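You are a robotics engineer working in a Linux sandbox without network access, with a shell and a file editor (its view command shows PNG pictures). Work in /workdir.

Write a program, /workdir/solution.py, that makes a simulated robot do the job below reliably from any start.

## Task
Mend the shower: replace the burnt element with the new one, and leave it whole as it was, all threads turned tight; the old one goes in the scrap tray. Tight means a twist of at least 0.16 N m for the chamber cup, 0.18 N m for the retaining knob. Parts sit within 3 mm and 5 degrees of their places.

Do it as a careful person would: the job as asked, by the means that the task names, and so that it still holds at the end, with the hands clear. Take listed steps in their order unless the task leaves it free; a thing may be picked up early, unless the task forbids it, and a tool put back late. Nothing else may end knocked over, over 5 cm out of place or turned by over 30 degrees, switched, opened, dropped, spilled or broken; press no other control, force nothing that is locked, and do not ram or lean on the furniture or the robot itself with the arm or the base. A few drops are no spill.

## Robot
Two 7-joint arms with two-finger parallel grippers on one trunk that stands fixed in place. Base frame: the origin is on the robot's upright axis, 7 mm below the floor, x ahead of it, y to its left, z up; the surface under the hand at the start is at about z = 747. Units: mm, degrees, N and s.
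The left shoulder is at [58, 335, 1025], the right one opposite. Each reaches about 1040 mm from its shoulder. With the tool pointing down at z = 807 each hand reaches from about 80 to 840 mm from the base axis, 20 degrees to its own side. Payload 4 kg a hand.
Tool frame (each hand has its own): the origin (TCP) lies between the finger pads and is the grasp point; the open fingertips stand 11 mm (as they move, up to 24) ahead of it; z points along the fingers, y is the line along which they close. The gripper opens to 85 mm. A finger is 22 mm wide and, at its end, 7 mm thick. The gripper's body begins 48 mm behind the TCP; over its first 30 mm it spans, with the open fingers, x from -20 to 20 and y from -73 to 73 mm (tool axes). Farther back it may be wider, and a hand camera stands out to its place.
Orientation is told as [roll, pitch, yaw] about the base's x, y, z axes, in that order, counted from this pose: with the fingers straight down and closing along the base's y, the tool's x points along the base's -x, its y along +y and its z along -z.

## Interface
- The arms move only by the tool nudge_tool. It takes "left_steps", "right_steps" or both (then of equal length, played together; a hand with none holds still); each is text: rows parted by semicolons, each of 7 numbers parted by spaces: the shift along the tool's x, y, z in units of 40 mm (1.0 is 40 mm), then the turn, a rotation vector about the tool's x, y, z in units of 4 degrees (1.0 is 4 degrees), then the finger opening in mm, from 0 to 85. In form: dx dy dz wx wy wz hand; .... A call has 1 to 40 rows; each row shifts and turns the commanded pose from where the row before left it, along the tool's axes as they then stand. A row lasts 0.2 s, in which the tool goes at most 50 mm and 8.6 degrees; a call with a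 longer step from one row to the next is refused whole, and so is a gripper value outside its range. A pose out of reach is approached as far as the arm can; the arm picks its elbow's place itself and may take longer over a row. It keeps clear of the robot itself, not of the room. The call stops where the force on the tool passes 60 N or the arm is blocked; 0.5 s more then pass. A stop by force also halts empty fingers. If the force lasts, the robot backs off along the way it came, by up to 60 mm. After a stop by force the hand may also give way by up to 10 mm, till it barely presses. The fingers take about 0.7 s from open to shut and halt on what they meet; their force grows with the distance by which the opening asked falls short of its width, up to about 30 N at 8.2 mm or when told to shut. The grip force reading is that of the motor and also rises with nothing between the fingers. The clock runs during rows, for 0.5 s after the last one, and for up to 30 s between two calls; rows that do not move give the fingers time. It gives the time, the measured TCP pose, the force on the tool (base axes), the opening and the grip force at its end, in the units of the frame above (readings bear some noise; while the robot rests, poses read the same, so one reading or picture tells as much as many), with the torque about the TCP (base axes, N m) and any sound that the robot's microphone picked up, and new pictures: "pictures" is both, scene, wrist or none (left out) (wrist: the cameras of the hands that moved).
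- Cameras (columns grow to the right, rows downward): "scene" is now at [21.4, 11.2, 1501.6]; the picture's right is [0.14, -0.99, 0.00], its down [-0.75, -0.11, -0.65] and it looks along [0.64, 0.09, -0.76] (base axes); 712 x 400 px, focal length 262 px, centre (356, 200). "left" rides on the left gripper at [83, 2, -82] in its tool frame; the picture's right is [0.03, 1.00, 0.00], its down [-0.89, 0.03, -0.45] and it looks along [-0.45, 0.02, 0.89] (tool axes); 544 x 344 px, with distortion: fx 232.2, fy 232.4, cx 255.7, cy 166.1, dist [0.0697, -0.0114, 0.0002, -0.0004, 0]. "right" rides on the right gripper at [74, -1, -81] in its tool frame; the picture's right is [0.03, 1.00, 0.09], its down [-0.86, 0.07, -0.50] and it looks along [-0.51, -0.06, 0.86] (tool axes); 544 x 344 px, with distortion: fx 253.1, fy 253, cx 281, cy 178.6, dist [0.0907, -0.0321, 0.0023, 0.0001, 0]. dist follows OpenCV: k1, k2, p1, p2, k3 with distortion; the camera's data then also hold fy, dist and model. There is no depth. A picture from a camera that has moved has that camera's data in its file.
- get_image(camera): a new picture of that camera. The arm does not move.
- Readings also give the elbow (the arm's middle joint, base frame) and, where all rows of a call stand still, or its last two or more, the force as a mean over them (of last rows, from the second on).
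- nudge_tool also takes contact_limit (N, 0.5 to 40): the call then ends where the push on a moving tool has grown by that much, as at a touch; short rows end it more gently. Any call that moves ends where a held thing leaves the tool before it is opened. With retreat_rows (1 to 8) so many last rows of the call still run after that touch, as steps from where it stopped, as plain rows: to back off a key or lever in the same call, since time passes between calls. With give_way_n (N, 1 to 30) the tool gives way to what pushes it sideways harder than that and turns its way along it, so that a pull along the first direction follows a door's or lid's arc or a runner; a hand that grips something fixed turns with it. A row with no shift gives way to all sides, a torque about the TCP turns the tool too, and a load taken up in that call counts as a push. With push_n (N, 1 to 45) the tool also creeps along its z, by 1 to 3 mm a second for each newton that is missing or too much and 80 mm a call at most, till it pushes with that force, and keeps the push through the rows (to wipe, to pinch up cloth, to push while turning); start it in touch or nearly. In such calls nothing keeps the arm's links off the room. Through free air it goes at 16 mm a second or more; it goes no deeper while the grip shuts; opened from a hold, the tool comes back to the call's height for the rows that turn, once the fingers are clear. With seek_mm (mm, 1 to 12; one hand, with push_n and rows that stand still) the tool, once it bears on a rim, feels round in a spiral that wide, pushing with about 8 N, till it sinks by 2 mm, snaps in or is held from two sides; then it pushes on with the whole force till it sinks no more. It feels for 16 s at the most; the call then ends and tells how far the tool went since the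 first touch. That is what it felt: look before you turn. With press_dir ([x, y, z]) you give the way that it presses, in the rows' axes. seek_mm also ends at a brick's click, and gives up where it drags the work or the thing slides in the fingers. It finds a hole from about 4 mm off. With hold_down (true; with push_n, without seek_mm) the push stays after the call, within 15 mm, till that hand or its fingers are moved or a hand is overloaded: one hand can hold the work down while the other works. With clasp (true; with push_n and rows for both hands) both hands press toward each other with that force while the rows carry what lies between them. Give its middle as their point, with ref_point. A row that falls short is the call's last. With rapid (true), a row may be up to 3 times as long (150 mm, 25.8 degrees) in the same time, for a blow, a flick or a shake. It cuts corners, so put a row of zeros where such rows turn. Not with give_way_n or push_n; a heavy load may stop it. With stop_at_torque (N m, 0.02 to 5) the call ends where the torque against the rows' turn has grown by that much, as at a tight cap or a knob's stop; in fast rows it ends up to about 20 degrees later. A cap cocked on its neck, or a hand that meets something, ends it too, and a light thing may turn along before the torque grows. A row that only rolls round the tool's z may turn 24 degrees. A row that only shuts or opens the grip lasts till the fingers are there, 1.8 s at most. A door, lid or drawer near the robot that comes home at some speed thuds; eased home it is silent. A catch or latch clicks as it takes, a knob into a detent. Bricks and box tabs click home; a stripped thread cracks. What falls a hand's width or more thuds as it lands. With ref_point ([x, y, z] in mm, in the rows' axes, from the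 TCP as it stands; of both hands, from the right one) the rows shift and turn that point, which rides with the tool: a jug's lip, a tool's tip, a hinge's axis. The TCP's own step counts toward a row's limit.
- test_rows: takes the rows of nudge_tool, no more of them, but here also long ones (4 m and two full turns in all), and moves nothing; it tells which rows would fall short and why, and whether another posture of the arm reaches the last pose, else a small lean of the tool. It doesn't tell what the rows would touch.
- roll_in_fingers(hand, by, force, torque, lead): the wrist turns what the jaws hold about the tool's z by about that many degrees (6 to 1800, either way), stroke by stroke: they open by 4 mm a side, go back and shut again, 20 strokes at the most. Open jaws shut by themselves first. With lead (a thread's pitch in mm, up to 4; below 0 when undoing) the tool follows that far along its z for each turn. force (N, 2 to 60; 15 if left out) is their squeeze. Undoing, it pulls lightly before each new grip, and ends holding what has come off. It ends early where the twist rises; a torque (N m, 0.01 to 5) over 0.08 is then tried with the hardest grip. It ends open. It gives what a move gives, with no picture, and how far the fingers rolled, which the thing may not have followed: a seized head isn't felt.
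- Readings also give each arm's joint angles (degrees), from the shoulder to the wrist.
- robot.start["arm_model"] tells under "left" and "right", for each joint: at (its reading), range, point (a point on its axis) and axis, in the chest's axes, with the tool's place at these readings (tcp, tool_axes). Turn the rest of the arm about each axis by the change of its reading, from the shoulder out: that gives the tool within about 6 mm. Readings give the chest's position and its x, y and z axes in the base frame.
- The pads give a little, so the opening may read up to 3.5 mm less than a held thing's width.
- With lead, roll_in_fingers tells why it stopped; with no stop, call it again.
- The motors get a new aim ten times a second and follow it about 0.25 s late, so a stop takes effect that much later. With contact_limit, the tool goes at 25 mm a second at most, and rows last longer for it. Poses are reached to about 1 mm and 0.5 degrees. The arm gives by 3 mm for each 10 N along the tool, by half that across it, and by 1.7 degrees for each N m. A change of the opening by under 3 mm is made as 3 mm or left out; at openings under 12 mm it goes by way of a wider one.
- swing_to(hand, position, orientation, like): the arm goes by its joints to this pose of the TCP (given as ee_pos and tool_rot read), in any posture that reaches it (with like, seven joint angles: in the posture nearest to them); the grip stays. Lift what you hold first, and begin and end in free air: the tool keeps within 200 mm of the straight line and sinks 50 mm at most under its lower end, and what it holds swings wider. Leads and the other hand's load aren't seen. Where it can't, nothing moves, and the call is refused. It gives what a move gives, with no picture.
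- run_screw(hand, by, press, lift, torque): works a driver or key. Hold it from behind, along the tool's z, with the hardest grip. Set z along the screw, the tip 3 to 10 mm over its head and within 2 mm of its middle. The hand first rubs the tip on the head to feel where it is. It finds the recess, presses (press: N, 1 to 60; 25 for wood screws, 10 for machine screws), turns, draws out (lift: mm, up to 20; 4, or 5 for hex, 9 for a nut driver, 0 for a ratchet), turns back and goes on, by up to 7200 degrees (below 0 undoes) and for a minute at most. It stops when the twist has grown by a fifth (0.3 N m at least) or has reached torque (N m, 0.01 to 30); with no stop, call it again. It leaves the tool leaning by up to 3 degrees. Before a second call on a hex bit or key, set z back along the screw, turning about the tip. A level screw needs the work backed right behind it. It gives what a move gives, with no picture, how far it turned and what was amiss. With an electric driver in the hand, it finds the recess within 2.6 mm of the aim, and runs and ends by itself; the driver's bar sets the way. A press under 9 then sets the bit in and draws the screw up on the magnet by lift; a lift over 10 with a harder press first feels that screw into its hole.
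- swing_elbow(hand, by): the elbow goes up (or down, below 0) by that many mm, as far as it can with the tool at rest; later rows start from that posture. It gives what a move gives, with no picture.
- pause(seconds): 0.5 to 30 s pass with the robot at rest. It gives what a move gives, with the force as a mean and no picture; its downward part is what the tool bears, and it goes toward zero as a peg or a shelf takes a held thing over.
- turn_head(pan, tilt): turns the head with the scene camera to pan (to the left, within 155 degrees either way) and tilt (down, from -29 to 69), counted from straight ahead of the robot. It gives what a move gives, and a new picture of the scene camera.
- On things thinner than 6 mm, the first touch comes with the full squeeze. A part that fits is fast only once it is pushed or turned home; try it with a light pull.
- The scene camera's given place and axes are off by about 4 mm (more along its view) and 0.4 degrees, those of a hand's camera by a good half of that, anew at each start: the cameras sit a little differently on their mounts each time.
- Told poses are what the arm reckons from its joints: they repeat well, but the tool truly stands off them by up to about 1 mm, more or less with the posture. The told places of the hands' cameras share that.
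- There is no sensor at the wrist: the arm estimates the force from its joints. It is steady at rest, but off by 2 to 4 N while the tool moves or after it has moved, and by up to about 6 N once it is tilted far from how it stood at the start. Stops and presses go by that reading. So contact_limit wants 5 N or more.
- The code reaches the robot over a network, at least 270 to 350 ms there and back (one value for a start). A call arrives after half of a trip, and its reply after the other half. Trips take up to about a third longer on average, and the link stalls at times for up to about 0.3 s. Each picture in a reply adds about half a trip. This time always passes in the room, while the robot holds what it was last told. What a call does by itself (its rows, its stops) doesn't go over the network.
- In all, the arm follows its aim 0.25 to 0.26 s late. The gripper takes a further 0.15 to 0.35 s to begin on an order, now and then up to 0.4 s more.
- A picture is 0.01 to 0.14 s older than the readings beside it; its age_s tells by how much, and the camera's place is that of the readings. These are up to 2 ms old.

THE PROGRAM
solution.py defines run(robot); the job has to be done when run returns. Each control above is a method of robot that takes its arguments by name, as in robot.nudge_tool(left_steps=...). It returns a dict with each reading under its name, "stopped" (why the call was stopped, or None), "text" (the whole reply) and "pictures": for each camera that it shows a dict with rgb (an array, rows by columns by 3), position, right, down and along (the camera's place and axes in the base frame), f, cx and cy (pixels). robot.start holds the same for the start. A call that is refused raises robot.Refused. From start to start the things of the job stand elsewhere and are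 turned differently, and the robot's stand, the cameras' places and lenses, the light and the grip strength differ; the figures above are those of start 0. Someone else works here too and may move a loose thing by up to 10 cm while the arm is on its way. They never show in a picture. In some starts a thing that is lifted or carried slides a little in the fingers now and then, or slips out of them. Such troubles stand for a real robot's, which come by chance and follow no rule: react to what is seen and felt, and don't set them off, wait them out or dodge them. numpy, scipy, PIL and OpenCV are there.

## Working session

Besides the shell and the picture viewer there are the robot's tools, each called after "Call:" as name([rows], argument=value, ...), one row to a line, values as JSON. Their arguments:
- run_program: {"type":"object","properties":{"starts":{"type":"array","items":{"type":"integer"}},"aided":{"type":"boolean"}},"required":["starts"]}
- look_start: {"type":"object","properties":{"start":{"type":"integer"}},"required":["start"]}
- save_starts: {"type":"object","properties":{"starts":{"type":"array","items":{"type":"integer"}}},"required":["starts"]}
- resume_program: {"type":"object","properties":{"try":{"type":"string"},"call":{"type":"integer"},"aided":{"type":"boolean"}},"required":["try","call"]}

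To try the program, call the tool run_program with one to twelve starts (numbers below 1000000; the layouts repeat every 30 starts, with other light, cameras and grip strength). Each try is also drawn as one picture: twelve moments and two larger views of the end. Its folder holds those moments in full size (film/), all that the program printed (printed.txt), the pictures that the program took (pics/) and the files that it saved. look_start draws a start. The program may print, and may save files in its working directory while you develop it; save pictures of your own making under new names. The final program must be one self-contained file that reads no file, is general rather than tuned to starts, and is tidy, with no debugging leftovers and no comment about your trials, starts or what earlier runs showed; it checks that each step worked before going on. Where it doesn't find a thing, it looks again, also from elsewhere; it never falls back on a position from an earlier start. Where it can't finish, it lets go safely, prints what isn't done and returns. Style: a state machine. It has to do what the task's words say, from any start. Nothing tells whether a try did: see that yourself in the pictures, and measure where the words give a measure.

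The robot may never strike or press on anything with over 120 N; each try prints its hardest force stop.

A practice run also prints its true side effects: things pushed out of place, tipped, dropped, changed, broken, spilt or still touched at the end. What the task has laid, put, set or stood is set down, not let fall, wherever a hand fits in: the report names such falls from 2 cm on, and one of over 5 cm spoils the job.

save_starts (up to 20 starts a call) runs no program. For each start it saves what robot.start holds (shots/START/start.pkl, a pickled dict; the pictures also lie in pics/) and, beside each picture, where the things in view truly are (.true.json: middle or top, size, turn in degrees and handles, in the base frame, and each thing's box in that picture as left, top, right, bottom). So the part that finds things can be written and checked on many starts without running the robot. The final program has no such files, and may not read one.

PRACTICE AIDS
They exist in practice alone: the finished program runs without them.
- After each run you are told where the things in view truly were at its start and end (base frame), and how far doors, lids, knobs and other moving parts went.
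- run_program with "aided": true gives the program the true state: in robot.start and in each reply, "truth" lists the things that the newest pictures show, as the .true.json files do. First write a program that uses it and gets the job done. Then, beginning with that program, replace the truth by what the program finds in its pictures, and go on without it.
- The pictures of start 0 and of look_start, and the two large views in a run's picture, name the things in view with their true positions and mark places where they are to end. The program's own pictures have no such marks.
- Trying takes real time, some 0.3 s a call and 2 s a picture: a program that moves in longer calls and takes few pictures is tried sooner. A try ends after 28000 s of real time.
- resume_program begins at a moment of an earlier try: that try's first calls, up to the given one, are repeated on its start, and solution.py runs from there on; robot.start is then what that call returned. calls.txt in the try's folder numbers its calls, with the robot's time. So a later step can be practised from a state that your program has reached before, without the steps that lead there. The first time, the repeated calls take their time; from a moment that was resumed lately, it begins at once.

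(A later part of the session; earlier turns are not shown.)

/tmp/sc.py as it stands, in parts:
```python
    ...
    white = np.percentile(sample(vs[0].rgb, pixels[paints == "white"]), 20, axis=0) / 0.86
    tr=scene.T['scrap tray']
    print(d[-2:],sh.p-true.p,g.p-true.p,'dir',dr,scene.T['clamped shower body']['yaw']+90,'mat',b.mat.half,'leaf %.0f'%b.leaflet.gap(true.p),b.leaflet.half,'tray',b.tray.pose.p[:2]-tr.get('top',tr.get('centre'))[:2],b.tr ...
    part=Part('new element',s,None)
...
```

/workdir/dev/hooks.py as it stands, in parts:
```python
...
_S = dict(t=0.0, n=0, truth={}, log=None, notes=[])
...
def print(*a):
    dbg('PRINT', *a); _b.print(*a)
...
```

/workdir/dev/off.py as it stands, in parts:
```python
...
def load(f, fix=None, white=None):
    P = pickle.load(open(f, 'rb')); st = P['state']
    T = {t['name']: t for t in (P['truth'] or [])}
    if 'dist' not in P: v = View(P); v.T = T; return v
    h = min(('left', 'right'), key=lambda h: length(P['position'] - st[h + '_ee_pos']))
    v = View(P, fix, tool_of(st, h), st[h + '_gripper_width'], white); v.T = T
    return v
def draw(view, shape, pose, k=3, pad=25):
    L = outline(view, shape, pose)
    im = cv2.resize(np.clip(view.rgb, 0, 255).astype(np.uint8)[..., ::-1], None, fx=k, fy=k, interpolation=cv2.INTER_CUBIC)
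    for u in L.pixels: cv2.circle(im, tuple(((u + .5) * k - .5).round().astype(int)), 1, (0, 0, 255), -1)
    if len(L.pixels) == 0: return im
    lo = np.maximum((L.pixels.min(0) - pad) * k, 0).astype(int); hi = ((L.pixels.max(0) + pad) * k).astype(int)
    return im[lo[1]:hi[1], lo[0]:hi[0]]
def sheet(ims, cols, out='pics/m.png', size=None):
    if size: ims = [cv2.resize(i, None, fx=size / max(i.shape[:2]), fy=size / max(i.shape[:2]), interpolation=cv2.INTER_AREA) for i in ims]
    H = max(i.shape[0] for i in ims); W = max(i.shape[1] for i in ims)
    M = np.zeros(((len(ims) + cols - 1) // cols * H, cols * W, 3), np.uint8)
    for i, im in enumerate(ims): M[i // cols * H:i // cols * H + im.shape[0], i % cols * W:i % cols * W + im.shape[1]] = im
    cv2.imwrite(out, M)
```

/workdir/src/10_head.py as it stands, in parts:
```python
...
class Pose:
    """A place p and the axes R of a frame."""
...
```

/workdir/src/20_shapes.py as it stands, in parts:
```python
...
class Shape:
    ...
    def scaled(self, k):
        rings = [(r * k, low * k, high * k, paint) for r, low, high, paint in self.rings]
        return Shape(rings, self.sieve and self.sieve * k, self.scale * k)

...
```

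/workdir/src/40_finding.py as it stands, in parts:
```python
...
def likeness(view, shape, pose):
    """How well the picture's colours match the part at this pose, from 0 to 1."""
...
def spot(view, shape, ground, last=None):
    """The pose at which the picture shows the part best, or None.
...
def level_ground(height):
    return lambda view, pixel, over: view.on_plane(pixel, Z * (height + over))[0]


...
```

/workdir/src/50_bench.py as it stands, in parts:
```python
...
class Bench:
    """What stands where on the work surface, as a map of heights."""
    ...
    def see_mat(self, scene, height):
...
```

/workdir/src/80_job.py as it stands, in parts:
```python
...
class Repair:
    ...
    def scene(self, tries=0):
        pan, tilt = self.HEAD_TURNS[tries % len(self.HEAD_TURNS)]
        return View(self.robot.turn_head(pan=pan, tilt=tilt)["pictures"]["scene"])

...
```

```bash
cd /workdir && cat src/70_skills.py
```

```text
# ---------------------------------------------------------------- handling

SNUG, TIGHT = 0.35, 0.42    # N m: ends the quick strokes; is then measured at rest
PUSH_HOME = 30.0            # N, for the element's push fit
SAFE_PULL = 12.0            # N, less than the shower weighs


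class Hand(Arm):
    """An arm with its camera, and what it can do with the parts."""

    def __init__(self, robot, side, bench):
        super().__init__(robot, side, bench)
        self.fix = self.white = None    # the camera's mount error and its colour of white
        self.shower = None              # the shower's foot, as this arm reckons it
        self.scale = 1.0

    # ---- looking and feeling

    def look(self):
        picture = self.robot.get_image(camera=self.side)["pictures"][self.side]
        return View(picture, self.fix, self.pose, self.width, self.white)

    def look_from(self, point, roll=0.0):
        self.travel(self.leant(self.cleared(self.stance(point, roll))))
        return self.look()

    def look_over(self, point, height):
        """A view of the point from above and a little short of it, clear of the fingers."""
        return self.look_from(point + Z * height - unit(level(point - self.shoulder)) * 70)

    def look_round(self, point, rolls):
        views = [self.look_from(point, rolls[0])]
        for by in np.diff(rolls):
            self.roll(by)
            views.append(self.look())
        return views

    def touch(self, top, limit=TOUCH):
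        """Feel with shut fingers how high the thing stands whose top is expected at this point."""
        self.set_fingers(0)
        above = self.leant(self.stance(top + Z * 40, np.clip(self.roll_of(self.aim), -ROLL, ROLL)))
        tool = Pose(top - above.axis * fingertip(0), above.R)
        self.travel(tool.shifted(Z * 16))
        if not self.feel(tool.shifted(-Z * (12 + 0.3 * limit)), limit, 1.5):
            raise Setback("the fingers felt nothing where the top should be")
        height = self.pose.out(hand_points(0))[:, 2].min()
        self.go(tool.shifted(Z * 16))
        self.set_fingers(WIDE)
        dbg('touch', 'height-top %.2f' % (height - top[2]))  #dbg
        return height

    def survey(self):
        """Measure the closed shower's place and size, and with them this hand's camera."""
        self.fix = self.white = None
        foot = self.bench.shower
        views = [self.look_over(foot.out(Z * SHOWER.height), 100)]
        guess = spot(views[0], SHOWER, level_ground(foot.p[2]), foot)
        if not guess:
            raise Setback(f"the {self.side} camera does not show the shower")
        rough = fit(views, SHOWER, Pose(guess.p), 10, 0, size=0.04, reaches=(14, 8, 4, 2))
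        shape = SHOWER.scaled(rough.scale)
        views += self.look_round(rough.pose.out(Z * (shape.height + 50)), (0, 120, -120))
        settings = dict(tilt=0, size=0.04, mount=(2.5, 0.3), reaches=(10, 5, 3, 2, 2))
        seen = fit(views, shape, rough.pose, (5, 5, 8), **settings)
        if seen.support < 0.6 or seen.holes < 25:
            raise Setback(f"what the {self.side} camera shows is not the closed shower")
        top = seen.pose.out(Z * shape.height * seen.scale)
        top[2] = self.touch(top)
        found = fit(views, shape, Pose(top - Z * shape.height), (3, 3, 0), **settings)
        self.shower, self.fix, self.scale = found.pose, found.fix, rough.scale * found.scale
        for view in views:
            view.camera = view.told @ self.fix
        pixels, paints = cover_pixels(views[0], SHOWER.scaled(self.scale), self.shower)
        self.white = np.percentile(sample(views[0].rgb, pixels[paints == "white"]), 20, axis=0) / 0.86
        dbg('survey', top, 'scale %.3f %.3f D %.1f' % (rough.scale * seen.scale, self.scale, self.scale * 124), self.fix.p, self.white, 'sup %.2f' % found.support, truth('retaining knob'), truth('spray plate'))  #dbg
        return views

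    def see_shower(self):
        """Find the shower's axis anew. Returns "knob", "plate", "burnt element" or None: what shows on top."""
        side = 1 if self.roll_of(self.aim) > 0 else -1
        views = self.look_round(self.shower.out(Z * (SHOWER.height * self.scale + 50)), (80 * side, -80 * side))
        settings = dict(tilt=0, size=0.005, reaches=(14, 8, 4, 2, 2))
        found = fit(views, BOWL.under(PLATE, PLATE_SEAT).scaled(self.scale), self.shower, 4, **settings)
        covered = found.holes > 25
        if not covered:
            found = fit(views, OPEN_SHOWER.scaled(self.scale), self.shower, (4, 4, 0.5), **settings)
        dbg('see_shower', found.pose.p - self.shower.p, 'sup %.2f holes %d' % (found.support, found.holes), truth('clamped shower body'))  #dbg
        if found.support < 0.5:
            raise Setback("the shower is not where it was")
        self.shower = self.shower.shifted(level(found.pose.p - self.shower.p))

        def shows(paint, height):
            face = self.shower.out(Shape([(8, height, height, paint)]).rims() * self.scale)
            dbg('shows', paint, [sample(view.match(paint), view.project(face)).mean() for view in views])  #dbg
            return np.mean([sample(view.match(paint), view.project(face)) for view in views]) > 0.3

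        if covered:
            return "knob" if shows("blue", SHOWER.height) else "plate"
        return "burnt element" if shows("char", ELEMENT_SEAT + BURNT.height) else None

    def measure(self, part):
        """Look at the part closely from two sides, following it if it has moved. True if it is there."""
        for _ in range(3):
            aimed = part.middle
            point = aimed + Z * (part.shape.height / 2 + 50)
            outside = np.clip(wrap(bearing(aimed - self.shoulder) - bearing(aimed - self.shower.p)), -100, 100)
            rolls = sorted((outside - 45, outside + 45), key=lambda roll: abs(roll - self.roll_of(self.aim)))
            views = [self.look_from(point, rolls[0])]
            guess = spot(views[0], part.shape, self.bench.ground_for(part), part.pose)
            if not guess:
                return False
            part.pose = guess
            if length(level(part.middle - aimed)) > 40:
                continue
            views.append(self.look_from(point, rolls[1]))
            found = fit(views, part.shape, guess, 5, 10, reaches=(8, 5, 3, 2, 2))
            if angle_between(found.pose.axis, Z) < 5:
                found = fit(views, part.shape, Pose(found.pose.p), 3, 0, reaches=(4, 2, 2))
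            dbg('measure', part.name, found.pose.out(Z * part.shape.height / 2), found.pose.axis, 'sup %.2f' % found.support, [round(likeness(view, part.shape, found.pose), 2) for view in views], truth(part.name))  #dbg
            if found.support > 0.5 and min(likeness(view, part.shape, found.pose) for view in views) > 0.25:
                part.pose = found.pose
                return True
        return False

    def find(self, part, expected=True):
        """Measure the part where it is expected, or else search for it all round the shower."""
        front = bearing(-self.shower.p)
        lookouts = [self.shower.p + heading(front + by) * 200 for by in (0, 45, -45, 90, -90)]
        lookouts.sort(key=lambda point: length(point - part.pose.p))
        lookouts.insert(0, level(part.pose.p) + Z * self.shower.p[2])
        self.set_fingers(WIDE)
        if expected and self.measure(part):
            return
        for point in lookouts:
            guess = spot(self.look_over(point, 200), part.shape, self.bench.ground_for(part))
            if guess:
                part.pose = guess
                if self.measure(part):
                    return
        raise Setback(f"the {part.name} is nowhere to be seen")

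    # ---- picking and placing

    def reach_round(self, tool, width):
        """Come down to the pose with the fingers open round a thing of this width."""
        self.set_fingers(width + 20)
        self.travel(tool.shifted(Z * 30))
        if self.feel(tool, step=3.0) and self.pose.p[2] > tool.p[2] + 3:
            raise Setback("something is in the way of the fingers")

    def shut_on(self, part, width):
        self.set_fingers(0)
        dbg('shut', part.name, 'w-width %.1f' % (self.width - width), 'off', self.pose.into(part.middle))  #dbg
        if not -4.5 < self.width - width < 2.5:
            raise Setback(f"the fingers missed the {part.name}")
        closing = self.pose.R[:, 1]
        part.pose = part.pose.shifted(closing * (closing @ (self.pose.p - part.middle)))

    def hold(self, part):
        self.load, self.held, part.mounted = part, self.pose.inverse() @ part.pose, False

    def take(self, part, lean=0.0):
        """Grip an upright part along its axis. Shutting from two sides centres it in the fingers."""
        def grip(roll):
            return self.stance(part.grip_point, roll, -part.pose.axis)

        def cramped(rolls):
            room = min(self.room(grip(roll), 6, part.width + 20, part) for roll in np.linspace(*rolls, 5))
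            return room < 3, abs(rolls[0] - self.roll_of(self.aim)) + abs(rolls[1])

        pairs = [(roll - by, roll + by) for roll in range(-105, 106, 15) for by in (45, -45)]
        first, second = min(pairs, key=cramped)
        self.reach_round(grip(first), part.width)
        self.shut_on(part, part.width)
        self.set_fingers(part.width + 16)
        self.roll(second - first)
        self.go(grip(second) @ Pose(np.zeros(3), turn(Y * lean)))
        self.shut_on(part, part.width)
        self.hold(part)

    def check_hold(self):
        """See whether the load has slid in the fingers, and allow for it."""
        shape, expected = self.load.shape, self.pose @ self.held
        found = fit([self.look()], shape, expected, 4, 8, reaches=(14, 8, 4, 2, 2))
        ends = np.array([0 * Z, Z * shape.height])
        slid = np.linalg.norm(found.pose.out(ends) - expected.out(ends), axis=1).max()
        dbg('hold', self.load.name, 'slid %.1f sup %.2f' % (slid, found.support), ((found.pose.out(ends) - expected.out(ends)) @ self.pose.R).ravel(), 'mid', expected.out(Z * shape.height / 2), truth(self.load.name))  #dbg
        if found.support > 0.5 and slid > 4:
            self.held = self.pose.inverse() @ found.pose

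    def placings(self, part, held, axes):
        """Poses of the part, resting on free spots with these axes turned about the vertical, that the arm can make."""
        for spot_ in self.bench.free_spots(part, self.shoulder)[:40:4]:
            poses = [part.shape.resting(turn(Z * yaw) @ axes, spot_) for yaw in range(0, 360, 15)]
            tools = [pose @ held.inverse() for pose in poses]
            good = [pose for pose, tool in zip(poses, tools)
                    if self.is_easy(tool) and self.room(tool, 10, WIDE, part) > 3]
            if good:
                return good
        return []

    def put_aside(self, axis=Z):
        """Set the load down on a free spot, standing (axis up) or lying (axis level)."""
        part = self.load

        def effort(pose):
            tool = pose @ self.held.inverse()
            crosswise = abs(pose.axis @ unit(level(pose.p - self.shoulder)))
            inward = pose.axis @ unit(level(self.shower.p - pose.p))
            return (abs(self.roll_of(tool) - self.roll_of(self.aim)) + 3 * abs(self.posture(tool)[5] - 65)
                    + 400 * crosswise + 100 * inward)

        poses = self.placings(part, self.held, turn_onto(part.pose.axis, axis) @ part.pose.R)
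        if not poses:
            raise Setback(f"there is no free spot for the {part.name}")
        self.set_down(min(poses, key=effort))

    def set_down(self, pose):
        """Lower the load until it rests at about this pose, let go and back off."""
        part = self.load
        self.travel(self.leant(pose.shifted(Z * 15) @ self.held.inverse()))
        self.check_hold()
        tool = self.leant(pose @ self.held.inverse())
        self.go(tool.shifted(Z * 12))
        if not self.feel(tool.shifted(-Z * 16)) or self.pose.p[2] > tool.p[2] + 9:
            raise Setback(f"the {part.name} did not come to rest where it should")
        dbg('set_down', part.name, 'dz %.1f' % (self.pose.p[2] - tool.p[2]))  #dbg
        self.let_go()

    def let_go(self):
        self.load = None
        self.set_fingers(self.width + 20)
        self.go(self.aim.shifted(Z * 35), step=15)

    def slanted_grips(self, part):
        """Fingertip grips on a part that lies or stands on its head, as (tool pose, width)."""
        axis = part.pose.axis
        ring = part.handle if axis[2] > -0.7 else part.shape.rings[0]
        middle = part.pose.out(Z * (ring.low + ring.high) / 2)
        across = [unit(np.cross(Z, axis))] if axis[2] > -0.7 else [heading(a) for a in range(0, 180, 30)]
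        lines = [(middle, line, 2 * ring.radius, 0.55 * ring.radius) for line in across]
        if abs(axis[2]) < 0.5 and part.shape.height < 60:
            lines += [(part.middle, axis, part.shape.height, depth) for depth in (6, 0, -5)]
        for point, line, width, depth in lines:
            for slant in (45, -35, 35, -45, 0, 20, -20):
                for closing in (line, -line):
                    down = unit(closing * closing[2] - Z)
                    axes = np.c_[np.cross(closing, down), closing, down] @ turn(Y * slant)
                    yield Pose(point - axes @ [-3 * np.sign(slant), 0, fingertip(width) - depth], axes), width

    def turn_up(self, part, margin):
        """Stand the part up if it can be gripped for that; else lay it down where it can."""
        grips = [(tool, width) for tool, width in self.slanted_grips(part) if self.is_easy(tool)
                 and min(self.room(tool, margin, width + more, part) for more in (0, 20)) > 1]
        plans = [(tool, width, Z) for tool, width in grips if tool.axis @ part.pose.axis < -0.45]
        for tool, width in sorted(grips, key=lambda grip: round(grip[0].axis[2], 1)):
            lying = part.pose.axis if part.pose.axis[2] > -0.7 else -tool.axis
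            plans.append((tool, width, unit(level(lying))))
        for tool, width, axis in plans:
            if self.placings(part, tool.inverse() @ part.pose, turn_onto(part.pose.axis, axis) @ part.pose.R):
                dbg('turn_up', 'width %.0f' % width, 'tool axis', tool.axis, 'x', tool.R[:, 0], 'goal', axis, np.round(self.posture(tool)))  #dbg
                self.reach_round(tool, width)
                self.shut_on(part, width)
                self.hold(part)
                self.put_aside(axis)
                return
        raise Setback(f"the {part.name} lies where it can't be gripped")

    def stand_up(self, part, margin=6.0, expected=True):
        """Find the part, and leave it standing upright."""
        for _ in range(5):
            self.find(part, expected)
            if part.upright:
                return
            self.turn_up(part, margin)
            expected = True
        raise Setback(f"the {part.name} won't stand up")

    # ---- work on the shower

    def lean_for(self, point):
        return angle_between(self.leant(self.stance(point)).axis, -Z)

    def lift_off(self, part, lean=0.0):
        """Grip a part that sits on the shower unthreaded, and draw it off."""
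        self.reach_round(self.stance(part.grip_point) @ Pose(np.zeros(3), turn(Y * lean)), part.width)
        self.shut_on(part, part.width)
        self.hold(part)
        self.draw_up(self.cleared(self.aim, 6).p[2] - self.aim.p[2])

    def draw_up(self, by):
        if self.feel(self.aim.shifted(Z * by), SAFE_PULL, 3.0):
            self.load.mounted, self.load = True, None
            raise Setback("the part does not come off the shower with a light pull")

    def regrip(self, part, height, roll, opening):
        """Let go of a part on its thread, roll back and grip it again."""
        point = level(self.shower.p) + Z * height
        self.go(Pose(point, self.aim.R))
        self.set_fingers(part.width + 14)
        self.roll(roll - self.roll_of(self.aim))
        self.go(self.stance(point, roll))
        self.set_fingers(opening)

    def unscrew(self, part):
        """Undo the part stroke by stroke, until a light pull lifts it."""
        self.reach_round(self.stance(part.grip_point, ROLL), part.width)
        self.shut_on(part, part.width)
        for _ in range(14):
            self.roll(-2 * ROLL, -1.8, step=15)
            height = self.pose.p[2]
            self.feel(self.aim.shifted(Z * 9), step=1.2)
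            dbg('unscrew', 'h %.1f rise %.1f' % (height - part.grip_point[2], self.pose.p[2] - height))  #dbg
            if self.pose.p[2] > height + 6:
                part.pose = part.pose.shifted(Z * (self.pose.p[2] - part.grip_point[2]))
                self.hold(part)
                return
            self.regrip(part, height, ROLL, 0)
        raise Setback(f"the {part.name} does not come off its thread")

    def over_seat(self):
        return (self.pose @ self.held).p[2] - self.shower.p[2] - self.load.seat

    def offer(self, roll):
        """Lower the load onto the shower's axis until it has found its way in."""
        part = self.load

        def tool(over, aside=0 * X):
            foot = self.shower.p + Z * (part.seat + over) + aside
            pose = Pose(foot) @ self.held.inverse()
            return pose.turned(turn(Z * (self.roll_of(pose) - roll)), foot)

        clear = 7 - self.room(tool(0))
        self.travel(tool(clear + 8))
        self.check_hold()
        self.go(tool(clear + 8), tool(clear), step=5)
        nudges = [0 * X] + [heading(137.5 * k) * 0.9 * np.sqrt(k) for k in range(1, 14)]
        for aside in nudges:
            self.go(tool(self.over_seat() + 2), tool(self.over_seat() + 2, aside))
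            self.feel(tool(-4, aside))
            dbg('offer', part.name, 'over %.1f' % self.over_seat(), 'foot off', level((self.pose @ self.held).p - self.shower.p), self.heard)  #dbg
            if self.over_seat() < part.entry:
                return
        self.go(tool(clear))
        raise Setback(f"the {part.name} does not find its way in")

    def screw_down(self, part):
        """Run the gripped part down its thread and turn it tight. Returns the twist measured."""
        gentle = self.width - 4
        self.set_fingers(gentle)
        for _ in range(int(part.turns * 180 / ROLL) + 9):
            feed = part.pitch * ROLL / 180 + 0.6
            snug = self.roll(ROLL - self.roll_of(self.aim), feed, step=12, stop_at_torque=SNUG)
            dbg('screw', snug, 'z %.1f roll %.0f' % (self.pose.p[2] - self.shower.p[2] - part.seat - part.handle.high + 1, self.roll_of(self.pose)), self.reading("ft_torque")[2], self.reading("ft_force"))  #dbg
            self.regrip(part, self.pose.p[2], -ROLL, 0 if snug else gentle)
            if snug:
                twist = self.tighten()
                if twist > TIGHT:
                    return twist
                self.set_fingers(gentle)
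        raise Setback(f"the {part.name} does not get tight")

    def tighten(self):
        """Turn on in small steps until the twist, read at rest, is enough. Returns the last twist."""
        unloaded = max(self.reading("ft_torque")[2], 0.0)
        for _ in range(20):
            self.roll(2.0)
            twist = self.reading("ft_torque")[2] - unloaded
            dbg('twist %.2f (%.2f)' % (twist, unloaded))  #dbg
            if twist > TIGHT:
                break
        return twist
```

```bash
cd /workdir && cat src/80_job.py; cat dev/hooks.py dev/off.py dev/build.py
```

```text
# ---------------------------------------------------------------- the job

class Repair:
    """The state machine. Each state does one step, checks it, and returns the next state."""

    TRIES = 5
    HEAD_TURNS = ((0, 52), (12, 46), (-12, 58), (25, 52), (-25, 52))

    def __init__(self, robot):
        self.robot, self.bench = robot, Bench()
        self.parts = self.bench.parts
        self.hands = [Hand(robot, side, self.bench) for side in ("left", "right")]
        self.setbacks = Counter()
        self.scale = 1.0
        self.aside = []         # what has been taken off the shower, in that order
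        self.undone = ["take the burnt element out and put it in the scrap tray",
                       "fit the new element", "leave the shower closed and tight"]

    def run(self):
        state = self.look_around
        while state:
            dbg_state(state.__name__, self)  #dbg
            try:
                state = state()
            except (Setback, self.robot.Refused) as trouble:
                print(f"{state.__name__}: {trouble}")
                self.setbacks[state] += 1
                self.free_hands()
                if self.setbacks[state] >= self.TRIES:
                    state = None
        self.withdraw()
        print("Not done: " + "; ".join(self.undone) if self.undone else "The shower is mended.")

    # ---- states

    def look_around(self):
        """Find the mat, the shower and the tray, and let each hand measure the shower."""
        tries = self.setbacks[self.look_around]
        for hand in self.hands:
            hand.swing_home()
        scene = self.scene(tries)
        self.bench.see_mat(scene, ROUGH_HEIGHT)
        shower = spot(scene, SHOWER, level_ground(ROUGH_HEIGHT))
        if not shower:
            raise Setback("the shower is not in view")
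        self.map_bench(scene, Pose(shower.p), 0.0)
        for hand in self.hands:
            views = self.use(hand).survey()
        self.scale = np.mean([hand.scale for hand in self.hands])
        seen = fit([scene], SHOWER.scaled(self.scale), Pose(shower.p), 10, 0, reaches=(3, 2, 2)).pose
        rays = [unit(pose.out(Z * PLATE_SEAT) - scene.camera.p) for pose in (seen, hand.shower)]
        scene.camera = scene.camera.turned(turn_onto(*rays), scene.camera.p)
        self.bench.see_mat(scene, hand.shower.p[2])
        self.map_bench(scene, hand.shower, stand_direction(views, hand.shower, self.scale))
        return self.stand_new_element

    def stand_new_element(self):
        """Find the new element and stand it on its foot, ready to be taken."""
        known = "new element" in self.parts
        across_from_tray = Pose(2 * self.bench.shower.p - self.bench.tray.pose.p)
        part = self.parts.setdefault("new element", Part("new element", self.scale, across_from_tray))
        self.use(self.nearest(part.pose.p)).stand_up(part, self.margin(self.stand_new_element), known)
        return self.open_shower

    def open_shower(self):
        """Take off what is on top and put it aside, until the burnt element shows."""
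        hand = self.use(self.nearest(self.bench.shower.p))
        top = hand.see_shower() or "cup"
        if top == "burnt element" and "cover" not in self.parts and self.parts["plate"].mounted:
            self.join_cover()
        stack = [self.parts[name] for name in ("cover", "knob", "plate", "cup") if name in self.parts]
        if top == "burnt element":
            self.aside = stack
            for part in stack:
                part.mounted = False
            return self.scrap_burnt_element
        part = self.parts.get(top, stack[0])
        part.mount(hand.shower)
        if part.pitch:
            hand.unscrew(part)
            hand.draw_up(BURNT.height * self.scale)
            if part.name == "knob" and self.plate_came_along(hand):
                hand.hold(self.join_cover())
        else:
            hand.lift_off(part)
        hand.put_aside()
        return self.open_shower

    def scrap_burnt_element(self):
        """Pull the burnt element and set it down in the tray."""
        hand, part = self.use(self.nearest(self.bench.tray.pose.p)), self.parts["burnt element"]
        if hand.see_shower() == part.name:
            part.mount(hand.shower)
            hand.lift_off(part, hand.lean_for(part.grip_point + Z * 30))
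        else:
            hand.stand_up(part, self.margin(self.scrap_burnt_element))
            hand.take(part)
        self.see_tray(hand)
        tray = self.bench.tray
        floor = level(tray.pose.p) + Z * tray.floor
        poses = [Pose(floor, turn(Z * yaw)) for yaw in range(0, 360, 15)]

        def awkward(pose):
            wanted = pose.shifted(Z * 15) @ hand.held.inverse()
            tool = hand.leant(wanted)
            return (hand.room(tool) < 0, not hand.is_easy(tool), hand.room(tool, 30) < -20,
                    20 * angle_between(tool.axis, wanted.axis) + abs(hand.roll_of(tool)))

        hand.set_down(min(poses, key=awkward))
        return self.check_tray

    def check_tray(self):
        hand, part = self.use(self.nearest(self.bench.tray.pose.p)), self.parts["burnt element"]
        view = self.see_tray(hand)
        pose = spot(view, part.shape, self.bench.ground_for(part), part.pose)
        if pose:
            part.pose = pose
        else:
            hand.find(part)
        if self.bench.tray.gap(part.middle) > -8:
            self.setbacks[self.scrap_burnt_element] += 1
            return self.scrap_burnt_element
        self.undone.pop(0)
        return self.fit_new_element

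    def fit_new_element(self):
        """Push the new element into the socket, and feel that it is home."""
        part = self.parts["new element"]
        hand = self.use(self.nearest(part.pose.p))
        hand.see_shower()
        top = hand.shower.out(Z * (part.seat + part.shape.height))
        lean = hand.lean_for(top + Z * 35)
        if part.mounted:
            hand.lift_off(part, lean)
            hand.put_aside()
        hand.stand_up(part, self.margin(self.fit_new_element))
        hand.take(part, lean)
        hand.heard = ""
        hand.offer(0.0)
        hand.feel(hand.aim.shifted(-Z * 14), 0.7 * PUSH_HOME, 1.0)
        dbg('pushed', 'over %.1f' % hand.over_seat(), hand.heard)  #dbg
        hand.let_go()
        part.mount(hand.shower)
        proud = hand.touch(top, PUSH_HOME if "snap" not in hand.heard else 12) - top[2]
        if proud > (2.0 if "snap" in hand.heard else 0.7):
            raise Setback(f"the new element stands {proud:.1f} mm proud of its seat")
        self.undone.pop(0)
        return self.close_shower

    def close_shower(self):
        """Put back the last thing taken off, turn it tight, and feel that it sits at its height."""
        hand, part = self.use(self.nearest(self.bench.shower.p)), self.aside[-1]
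        hand.see_shower()
        if part.mounted:
            hand.unscrew(part)
            hand.draw_up(BURNT.height * self.scale)
            hand.put_aside()
        hand.stand_up(part, self.margin(self.close_shower))
        hand.take(part)
        hand.offer(-ROLL if part.pitch else 0.0)
        hand.load = None
        part.mount(hand.shower)
        if part.pitch:
            twist = hand.screw_down(part)
            print(f"The {part.name} took a twist of {twist:.2f} N m.")
        hand.let_go()
        if part.pitch:
            top = part.pose.out(Z * part.shape.height)
            proud = hand.touch(top) - top[2]
            if abs(proud) > 1.8:
                raise Setback(f"the {part.name} is tight {proud:.1f} mm off its seat")
        self.aside.pop()
        return self.close_shower if self.aside else self.check_shower

    def check_shower(self):
        if self.use(self.nearest(self.bench.shower.p)).see_shower() != "knob":
            raise Setback("the shower does not look whole")
        self.undone.pop(0)
        return None

    # ---- helpers

    def nearest(self, point):
        return min(self.hands, key=lambda hand: length(point - hand.shoulder))

    def use(self, hand):
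        """The hand, once the other one is out of its way."""
        for other in self.hands:
            if other is not hand:
                other.go_home()
        return hand

    def margin(self, state):
        """How far the fingers keep from edges when picking; more after each setback."""
        return 6.0 + 5.0 * (self.setbacks[state] % 3)

    def scene(self, tries=0):
        pan, tilt = self.HEAD_TURNS[tries % len(self.HEAD_TURNS)]
        return View(self.robot.turn_head(pan=pan, tilt=tilt)["pictures"]["scene"])

    def map_bench(self, scene, shower, direction):
        self.bench.set_shower(shower, self.scale, direction)
        self.bench.see_leaflet(scene)
        if not self.bench.see_tray(scene):
            raise Setback("the scrap tray is not in view")
        for name in ("burnt element", "cup", "plate", "knob"):
            self.parts[name] = Part(name, self.scale, shower)
            self.parts[name].mount(shower)
        dbg('bench', shower.p, direction, 'mat', self.bench.mat.pose.p, self.bench.mat.half, 'leaflet gap %.0f' % self.bench.leaflet.gap(shower.p), self.bench.leaflet.half, truth('clamped shower body'))  #dbg

    def see_tray(self, hand):
        """Look at the tray from close by, as it may have been moved. Returns the view."""
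        for tries in range(3):
            view = hand.look_over(self.bench.tray.pose.p, 130)
            if self.bench.see_tray(view):
                return view
            hand.go_home()
            self.bench.see_tray(self.scene(tries))
        raise Setback("the scrap tray is not in view")

    def cover_pose(self):
        return self.parts["knob"].pose @ Pose(Z * (CUP_SEAT - KNOB_SEAT) * self.scale)

    def plate_came_along(self, hand):
        """Undoing the knob may undo the cup's thread instead; then the spray holes hang under the knob."""
        found = fit([hand.look()], COVER.scaled(self.scale), self.cover_pose(), (2, 2, 6), 2, reaches=(14, 8, 4, 2, 2))
        dbg('came along', found.holes, found.pose.p - self.cover_pose().p)  #dbg
        return found.holes > 20

    def join_cover(self):
        self.parts["cover"] = Part("cover", self.scale, self.cover_pose())
        for name in ("cup", "plate", "knob"):
            del self.parts[name]
        return self.parts["cover"]

    def free_hands(self):
        """After a setback: set down what is held, open the fingers and back off upward."""
        for hand in self.hands:
            for step in ([hand.put_aside] if hand.load else []) + [hand.let_go]:
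                try:
                    step()
                except (Setback, self.robot.Refused) as trouble:
                    print(f"freeing the {hand.side} hand: {trouble}")

    def withdraw(self):
        for hand in self.hands:
            try:
                hand.go_home()
            except (Setback, self.robot.Refused) as trouble:
                print(f"withdrawing the {hand.side} hand: {trouble}")


def run(robot):
    robot = DevRobot(robot)  #dbg
    Repair(robot).run()
    dbg_end()  #dbg


# ---- dev hooks
import pickle as _pickle, time as _time, builtins as _b
np.set_printoptions(precision=2, suppress=True, linewidth=250)
_S = dict(t=0.0, n=0, truth={}, log=None, notes=[])
_NAMES = {'knob': 'retaining knob', 'plate': 'spray plate', 'cup': 'chamber cup', 'cover': 'retaining knob'}
def dbg(*a):
    if _S['log'] is None: _S['log'] = open('log.txt', 'w')
    _b.print('[%d %.0f]' % (_S['n'], _S['t']), *a, file=_S['log'], flush=True)
def print(*a):
    dbg('PRINT', *a); _b.print(*a)
def truth(name):
    t = _S['truth'].get(_NAMES.get(name, name))
    if not t: return ''
    return 'T:%s yaw %s tilt %s z %s size %s' % (t.get('centre', t.get('top')), t.get('yaw'), t.get('tilt'), t.get('foot_top_z'), t['size'][0])
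def dbg_state(name, job): dbg('STATE', name)
def dbg_end(): dbg('END'); _b.print('t=%.0f calls=%d' % (_S['t'], _S['n']))
class DevRobot:
    def __init__(s, robot):
        s._r = robot; s.start = robot.start; s.Refused = robot.Refused
        s._f = None if getattr(robot, 'replay', False) else open('rec.pkl', 'wb')
        s._save('start', {}, robot.start)
    def _save(s, name, kw, res):
        if not s._f: return
        r = dict(res)
        r['pictures'] = {c: {**p, 'rgb': cv2.imencode('.png', p['rgb'])[1]} for c, p in (res.get('pictures') or {}).items()}
        _pickle.dump((name, kw, r), s._f); s._f.flush()
    def __getattr__(s, name):
        def call(**kw):
            res = getattr(s._r, name)(**kw)
            _S['n'] += 1; _S['t'] = res.get('time_s', _S['t'])
            s._save(name, kw, res)
            if res.get('pictures') and 'truth' in res: _S['truth'] = {t['name']: t for t in res['truth']}
            h = kw.get('hand') or ('left' if 'left_steps' in kw else 'right' if 'right_steps' in kw else None)
            if h:
                rows = kw.get(h + '_steps', '').split(';')
                opt = {k: v for k, v in kw.items() if not k.endswith('_steps') and k not in ('hand', 'like', 'position', 'orientation')}
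                extra = [l[:150] for l in res['text'].split('\n') if not l.startswith(('left_', 'right_', 'time_s', 'chest', 'head', 'stopped')) and 'joints allow' not in l]
                st = res['stopped'] or ''
                st = 'CONTACT' if 'as much as was asked' in st else 'TORQUE' if 'torque grew' in st else st
                dbg('  .', name[:5], h[0], len(rows), opt or '', 'p', res[h + '_ee_pos'], 'r', res[h + '_tool_rot'], 'F', res[h + '_ft_force'], 'Tz', res[h + '_ft_torque'][2], 'w', res[h + '_gripper_width'], res[h + '_finger_force'], 'j', [round(j) for j in res[h + '_joint angles']], st, *extra)
            else: dbg('  .', name, kw)
            return res
        return call
import pickle, glob, time, sys, os
os.chdir('/workdir')
for f in sorted(glob.glob('src/[0-9]*.py')):
    exec(compile(open(f).read(), f, 'exec'))
exec(open('dev/hooks.py').read()); _S['log'] = open(os.devnull, 'w')
np.set_printoptions(precision=2, suppress=True, linewidth=200)
def tool_of(st, h):
    return Pose(st[h + '_ee_pos'], Rotation.from_euler('xyz', st[h + '_tool_rot'], degrees=True).as_matrix() @ TOOL_DOWN)
def load(f, fix=None, white=None):
    P = pickle.load(open(f, 'rb')); st = P['state']
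    T = {t['name']: t for t in (P['truth'] or [])}
    if 'dist' not in P: v = View(P); v.T = T; return v
    h = min(('left', 'right'), key=lambda h: length(P['position'] - st[h + '_ee_pos']))
    v = View(P, fix, tool_of(st, h), st[h + '_gripper_width'], white); v.T = T
    return v
def draw(view, shape, pose, k=3, pad=25):
    L = outline(view, shape, pose)
    im = cv2.resize(np.clip(view.rgb, 0, 255).astype(np.uint8)[..., ::-1], None, fx=k, fy=k, interpolation=cv2.INTER_CUBIC)
    for u in L.pixels: cv2.circle(im, tuple(((u + .5) * k - .5).round().astype(int)), 1, (0, 0, 255), -1)
    if len(L.pixels) == 0: return im
    lo = np.maximum((L.pixels.min(0) - pad) * k, 0).astype(int); hi = ((L.pixels.max(0) + pad) * k).astype(int)
    return im[lo[1]:hi[1], lo[0]:hi[0]]
def sheet(ims, cols, out='pics/m.png', size=None):
    if size: ims = [cv2.resize(i, None, fx=size / max(i.shape[:2]), fy=size / max(i.shape[:2]), interpolation=cv2.INTER_AREA) for i in ims]
    H = max(i.shape[0] for i in ims); W = max(i.shape[1] for i in ims)
    M = np.zeros(((len(ims) + cols - 1) // cols * H, cols * W, 3), np.uint8)
    for i, im in enumerate(ims): M[i // cols * H:i // cols * H + im.shape[0], i % cols * W:i % cols * W + im.shape[1]] = im
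    cv2.imwrite(out, M)
import sys, glob, os
os.chdir('/workdir')
text = ''.join(open(f).read().strip('\n') + '\n\n\n' for f in sorted(glob.glob('src/[0-9]*.py'))).rstrip('\n') + '\n'
if 'final' in sys.argv:
    text = ''.join(l for l in text.splitlines(True) if not l.rstrip().endswith('#dbg'))
else:
    text += open('dev/hooks.py').read()
    for extra in sys.argv[1:]: text += open(extra).read()
compile(text, 'solution.py', 'exec')
open('solution.py', 'w').write(text)
print(len(text.splitlines()), 'lines')
```

```bash
cd /workdir && python3 - <<'E'
s=open('/tmp/sc.py').read()
s=s.replace("    tr=scene.T['scrap tray']","    TT={}\n    for v in vs+[scene]: TT.update(v.T)\n    tr=TT['scrap tray']")
s=s.replace("scene.T['clamped shower body']['yaw']+90","TT.get('clamped shower body',{}).get('yaw',999)+90")
open('/tmp/sc.py','w').write(s)
E
python3 /tmp/sc.py
```

```text
31 [34.96 -0.75 -6.7 ] [-2.59 -6.73 13.41] dir -20 -20.0 mat [338.36 259.68] leaf 212 [236.9   95.07] tray [-9.46 -1.9 ] [64.98 50.1 ] 1.1Traceback (most recent call last):
  File "/tmp/sc.py", line 30, in <module>
    print('    el',g and g.p-E.p, g and '%.0f like %.2f'%(angle_between(g.axis,E.axis),likeness(v,part.shape,g)),'%.1fs'%(time.time()-t0),end='')
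    ~~~~~^^^^^^^^^^^^^^^^^^^^^^^^^^^^^^^^^^^^^^^^^^^^^^^^^^^^^^^^^^^^^^^^^^^^^^^^^^^^^^^^^^^^^^^^^^^^^^^^^^^^^^^^^^^^^^^^^^^^^^^^^^^^^^^^^^^^^^^^
TypeError: print() got an unexpected keyword argument 'end'
```

```bash
cd /workdir && sed -i "s/^def print(\*a):/def print(*a, **k):/; s/dbg('PRINT', \*a); _b.print(\*a)/dbg('PRINT', *a); _b.print(*a, **k)/" dev/hooks.py && python3 /tmp/sc.py
```

```text
31 [34.96 -0.75 -6.7 ] [-2.59 -6.73 13.41] dir -20 -20.0 mat [338.36 259.68] leaf 212 [236.9   95.07] tray [-9.46 -1.9 ] [64.98 50.1 ] 1.1
    el [ 0.04  1.02 -3.95] 1 like 0.66 0.3s    el [-0.11 -0.69 -1.23] 0 like 0.64 0.3s    el [ 1.16  1.4  -0.77] 2 like 0.60 0.3s
33 [ 36.91  -2.08 -16.5 ] [ 1.84  0.52 19.11] dir -8 -6.0 mat [254.66 337.61] leaf 194 [ 91.93 233.43] tray [-7.43  1.64] [66.19 49.48] 1.0
    el [ -6.41  -2.82 -12.81] 20 like 0.52 0.3s    el [ -6.75  -0.05 -12.89] 21 like 0.55 0.3s    el [ 0.14  1.18 -1.13] 1 like 0.62 0.3s
34 [ 19.07  -0.39 -13.27] [-2.05  0.02 -9.46] dir -36 -4.0 mat [328.99 253.22] leaf 208 [218.41  88.82] tray [-7.99 -0.56] [60.96 50.2 ] 1.0
    el [-0.26  2.16 -4.04] 3 like 0.67 0.3s    el [-2.24 -2.17 -6.16] 8 like 0.65 0.3s    el [1.17 1.47 4.45] 12 like 0.56 0.3sTraceback (most recent call last):
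  File "/tmp/sc.py", line 14, in <module>
    seen = fit([scene], SHOWER.scaled(s), Pose(sh.p), 10, 0, reaches=(3, 2, 2)).pose
                                               ^^^^
AttributeError: 'NoneType' object has no attribute 'p'
```

```bash
cd /workdir && cat > /tmp/sc2.py <<'E'
exec(open('/workdir/dev/off.py').read())
_S['log']=sys.stdout
FX=pickle.load(open('dev/fix.pkl','rb')); EL=pickle.load(open('dev/el.pkl','rb'))
ims=[]
for d in sorted(glob.glob('runs/015_*')):
    scene=load(d+'/s0.pkl'); b=Bench(); b.see_mat(scene,750.)
    sh=spot(scene,SHOWER,level_ground(750.))
    s=EL[d[-2:]][2]
    k=scene.T['retaining knob']; true=Pose([*k['centre'][:2],k['foot_top_z'][1]-SHOWER.height*s])
    print(d, true.p, s, 'like true %.2f'%likeness(scene,SHOWER.scaled(s),true))
    ims.append(draw(scene,SHOWER.scaled(s),true,k=4,pad=15))
    ims.append(draw(scene,SHOWER,sh or true,k=4,pad=15))
sheet(ims,6,size=300)
E
python3 /tmp/sc2.py
```

```text
[0 0] guess [715.96 -54.75 739.21] [-0.03 -0.01  1.  ] sup 0.65 score 0.44
[0 0] guess [961.97 891.2  743.27] [ 0.02 -0.01  1.  ] sup 0.30 score 0.05
[0 0] guess [1756.51 1611.49  738.93] [-0.  0.  1.] sup 0.16 score 0.03
[0 0] guess [ 1889.32 -1775.93   733.82] [-0.   -0.01  1.  ] sup 0.21 score 0.03
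[0 0] PRINT runs/015_start31 [681.  -54.  745.9] 1.0806451612903225 like true 0.60
runs/015_start31 [681.  -54.  745.9] 1.0806451612903225 like true 0.60
[0 0] guess [676.91  -9.08 736.95] [-0.02 -0.    1.  ] sup 0.68 score 0.42
[0 0] guess [253.3  822.45 738.1 ] [ 0. -0.  1.] sup 0.10 score 0.05
[0 0] guess [ 101.86 -496.47  735.43] [ 0.03 -0.05  1.  ] sup 0.24 score 0.05
[0 0] guess [973.6  920.96 748.62] [-0.   -0.01  1.  ] sup 0.28 score 0.05
[0 0] PRINT runs/015_start33 [640.    -7.   753.44] 1.0564516129032258 like true 0.56
runs/015_start33 [640.    -7.   753.44] 1.0564516129032258 like true 0.56
[0 0] guess [668.07 -62.39 735.97] [0.   0.01 1.  ] sup 0.96 score 0.56
[0 0] guess [ 124.45 -480.97  743.4 ] [-0.03 -0.01  1.  ] sup 0.16 score 0.03
[0 0] guess [ 2140.32 -1963.42   740.  ] [0. 0. 1.] sup 0.00 score 0.00
[0 0] guess [960.65 898.57 746.92] [ 0.01 -0.02  1.  ] sup 0.38 score 0.07
[0 0] PRINT runs/015_start34 [649.   -62.   749.24] 0.9758064516129032 like true 0.56
runs/015_start34 [649.   -62.   749.24] 0.9758064516129032 like true 0.56
[0 0] guess [930.74 882.6  742.56] [ 0.01 -0.01  1.  ] sup 0.48 score 0.09
[0 0] guess [1743.71 1599.25  732.21] [0.02 0.01 1.  ] sup 0.24 score 0.03
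[0 0] guess [ 1817.04 -1760.79   739.61] [0. 0. 1.] sup 0.18 score 0.02
[0 0] guess [659.55 997.13 741.14] [-0.03  0.02  1.  ] sup 0.69 score 0.03
[0 0] PRINT runs/015_start36 [694.  -49.  751.6] 0.9596774193548387 like true 0.44
runs/015_start36 [694.  -49.  751.6] 0.9596774193548387 like true 0.44
[0 0] guess [689.28 -17.59 737.55] [ 0. -0.  1.] sup 0.95 score 0.56
[0 0] guess [952.76 899.02 738.94] [-0.02  0.02  1.  ] sup 0.35 score 0.07
[0 0] guess [1775.44 1618.74  731.91] [ 0.01 -0.01  1.  ] sup 0.33 score 0.05
[0 0] guess [1925.33 1122.14  741.99] [-0.    0.01  1.  ] sup 0.29 score 0.03
[0 0] PRINT runs/015_start37 [666.  -18.  754.7] 1.0 like true 0.57
runs/015_start37 [666.  -18.  754.7] 1.0 like true 0.57
[0 0] guess [655.93 -52.4  737.55] [-0.01  0.01  1.  ] sup 1.00 score 0.61
[0 0] guess [128.27 410.69 742.29] [ 0.01 -0.01  1.  ] sup 0.41 score 0.07
[0 0] guess [952.28 925.22 739.66] [-0.02  0.01  1.  ] sup 0.41 score 0.07
[0 0] guess [1776.16 1631.23  739.17] [-0.01  0.    1.  ] sup 0.15 score 0.02
[0 0] PRINT runs/015_start39 [636.   -45.   743.06] 0.9838709677419355 like true 0.50
runs/015_start39 [636.   -45.   743.06] 0.9838709677419355 like true 0.50
[0 0] guess [648.83 -37.25 735.26] [-0. -0.  1.] sup 1.00 score 0.54
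[0 0] guess [240.23 775.51 740.99] [-0. -0.  1.] sup 0.10 score 0.04
[0 0] guess [977.25 913.09 750.3 ] [-0.01 -0.01  1.  ] sup 0.34 score 0.06
[0 0] guess [1227.02  173.28  746.76] [-0.   -0.01  1.  ] sup 0.66 score 0.11
[0 0] PRINT runs/015_start48 [618.  -36.  761.6] 0.9596774193548387 like true 0.49
runs/015_start48 [618.  -36.  761.6] 0.9596774193548387 like true 0.49
[0 0] guess [650.85 108.72 742.13] [-0.02 -0.    1.  ] sup 0.66 score 0.44
[0 0] guess [240.79 768.83 736.44] [ 0.01 -0.01  1.  ] sup 0.20 score 0.09
[0 0] guess [1972.13 1791.45  740.  ] [0. 0. 1.] sup 0.00 score 0.00
[0 0] guess [1834.99 1135.3   736.44] [-0.    0.02  1.  ] sup 0.50 score 0.05
[0 0] PRINT runs/015_start52 [628.  106.  741.8] 1.0403225806451613 like true 0.59
runs/015_start52 [628.  106.  741.8] 1.0403225806451613 like true 0.59
[0 0] guess [589.51   9.44 742.6 ] [-0.02  0.    1.  ] sup 0.79 score 0.53
[0 0] guess [573.56   9.37 757.98] [-0.01  0.    1.  ] sup 0.96 score 0.64
[0 0] guess [1872.72 1027.98  742.43] [ 0.02 -0.02  1.  ] sup 0.52 score 0.10
[0 0] guess [926.89 892.11 746.49] [-0.02  0.01  1.  ] sup 0.28 score 0.05
[0 0] PRINT runs/015_start56 [581.    13.   744.62] 1.0483870967741935 like true 0.62
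runs/015_start56 [581.    13.   744.62] 1.0483870967741935 like true 0.62
[0 0] guess [ 607.97 -141.02  738.72] [-0.02  0.    1.  ] sup 0.82 score 0.43
[0 0] guess [965.18 896.88 749.64] [ 0.01 -0.01  1.  ] sup 0.44 score 0.08
[0 0] guess [1742.93 1611.42  741.4 ] [ 0.01 -0.    1.  ] sup 0.04 score 0.01
[0 0] guess [  78.24 -491.48  736.51] [0.   0.02 1.  ] sup 0.28 score 0.05
[0 0] PRINT runs/015_start58 [ 596.   -140.    742.98] 1.032258064516129 like true 0.49
runs/015_start58 [ 596.   -140.    742.98] 1.032258064516129 like true 0.49
```

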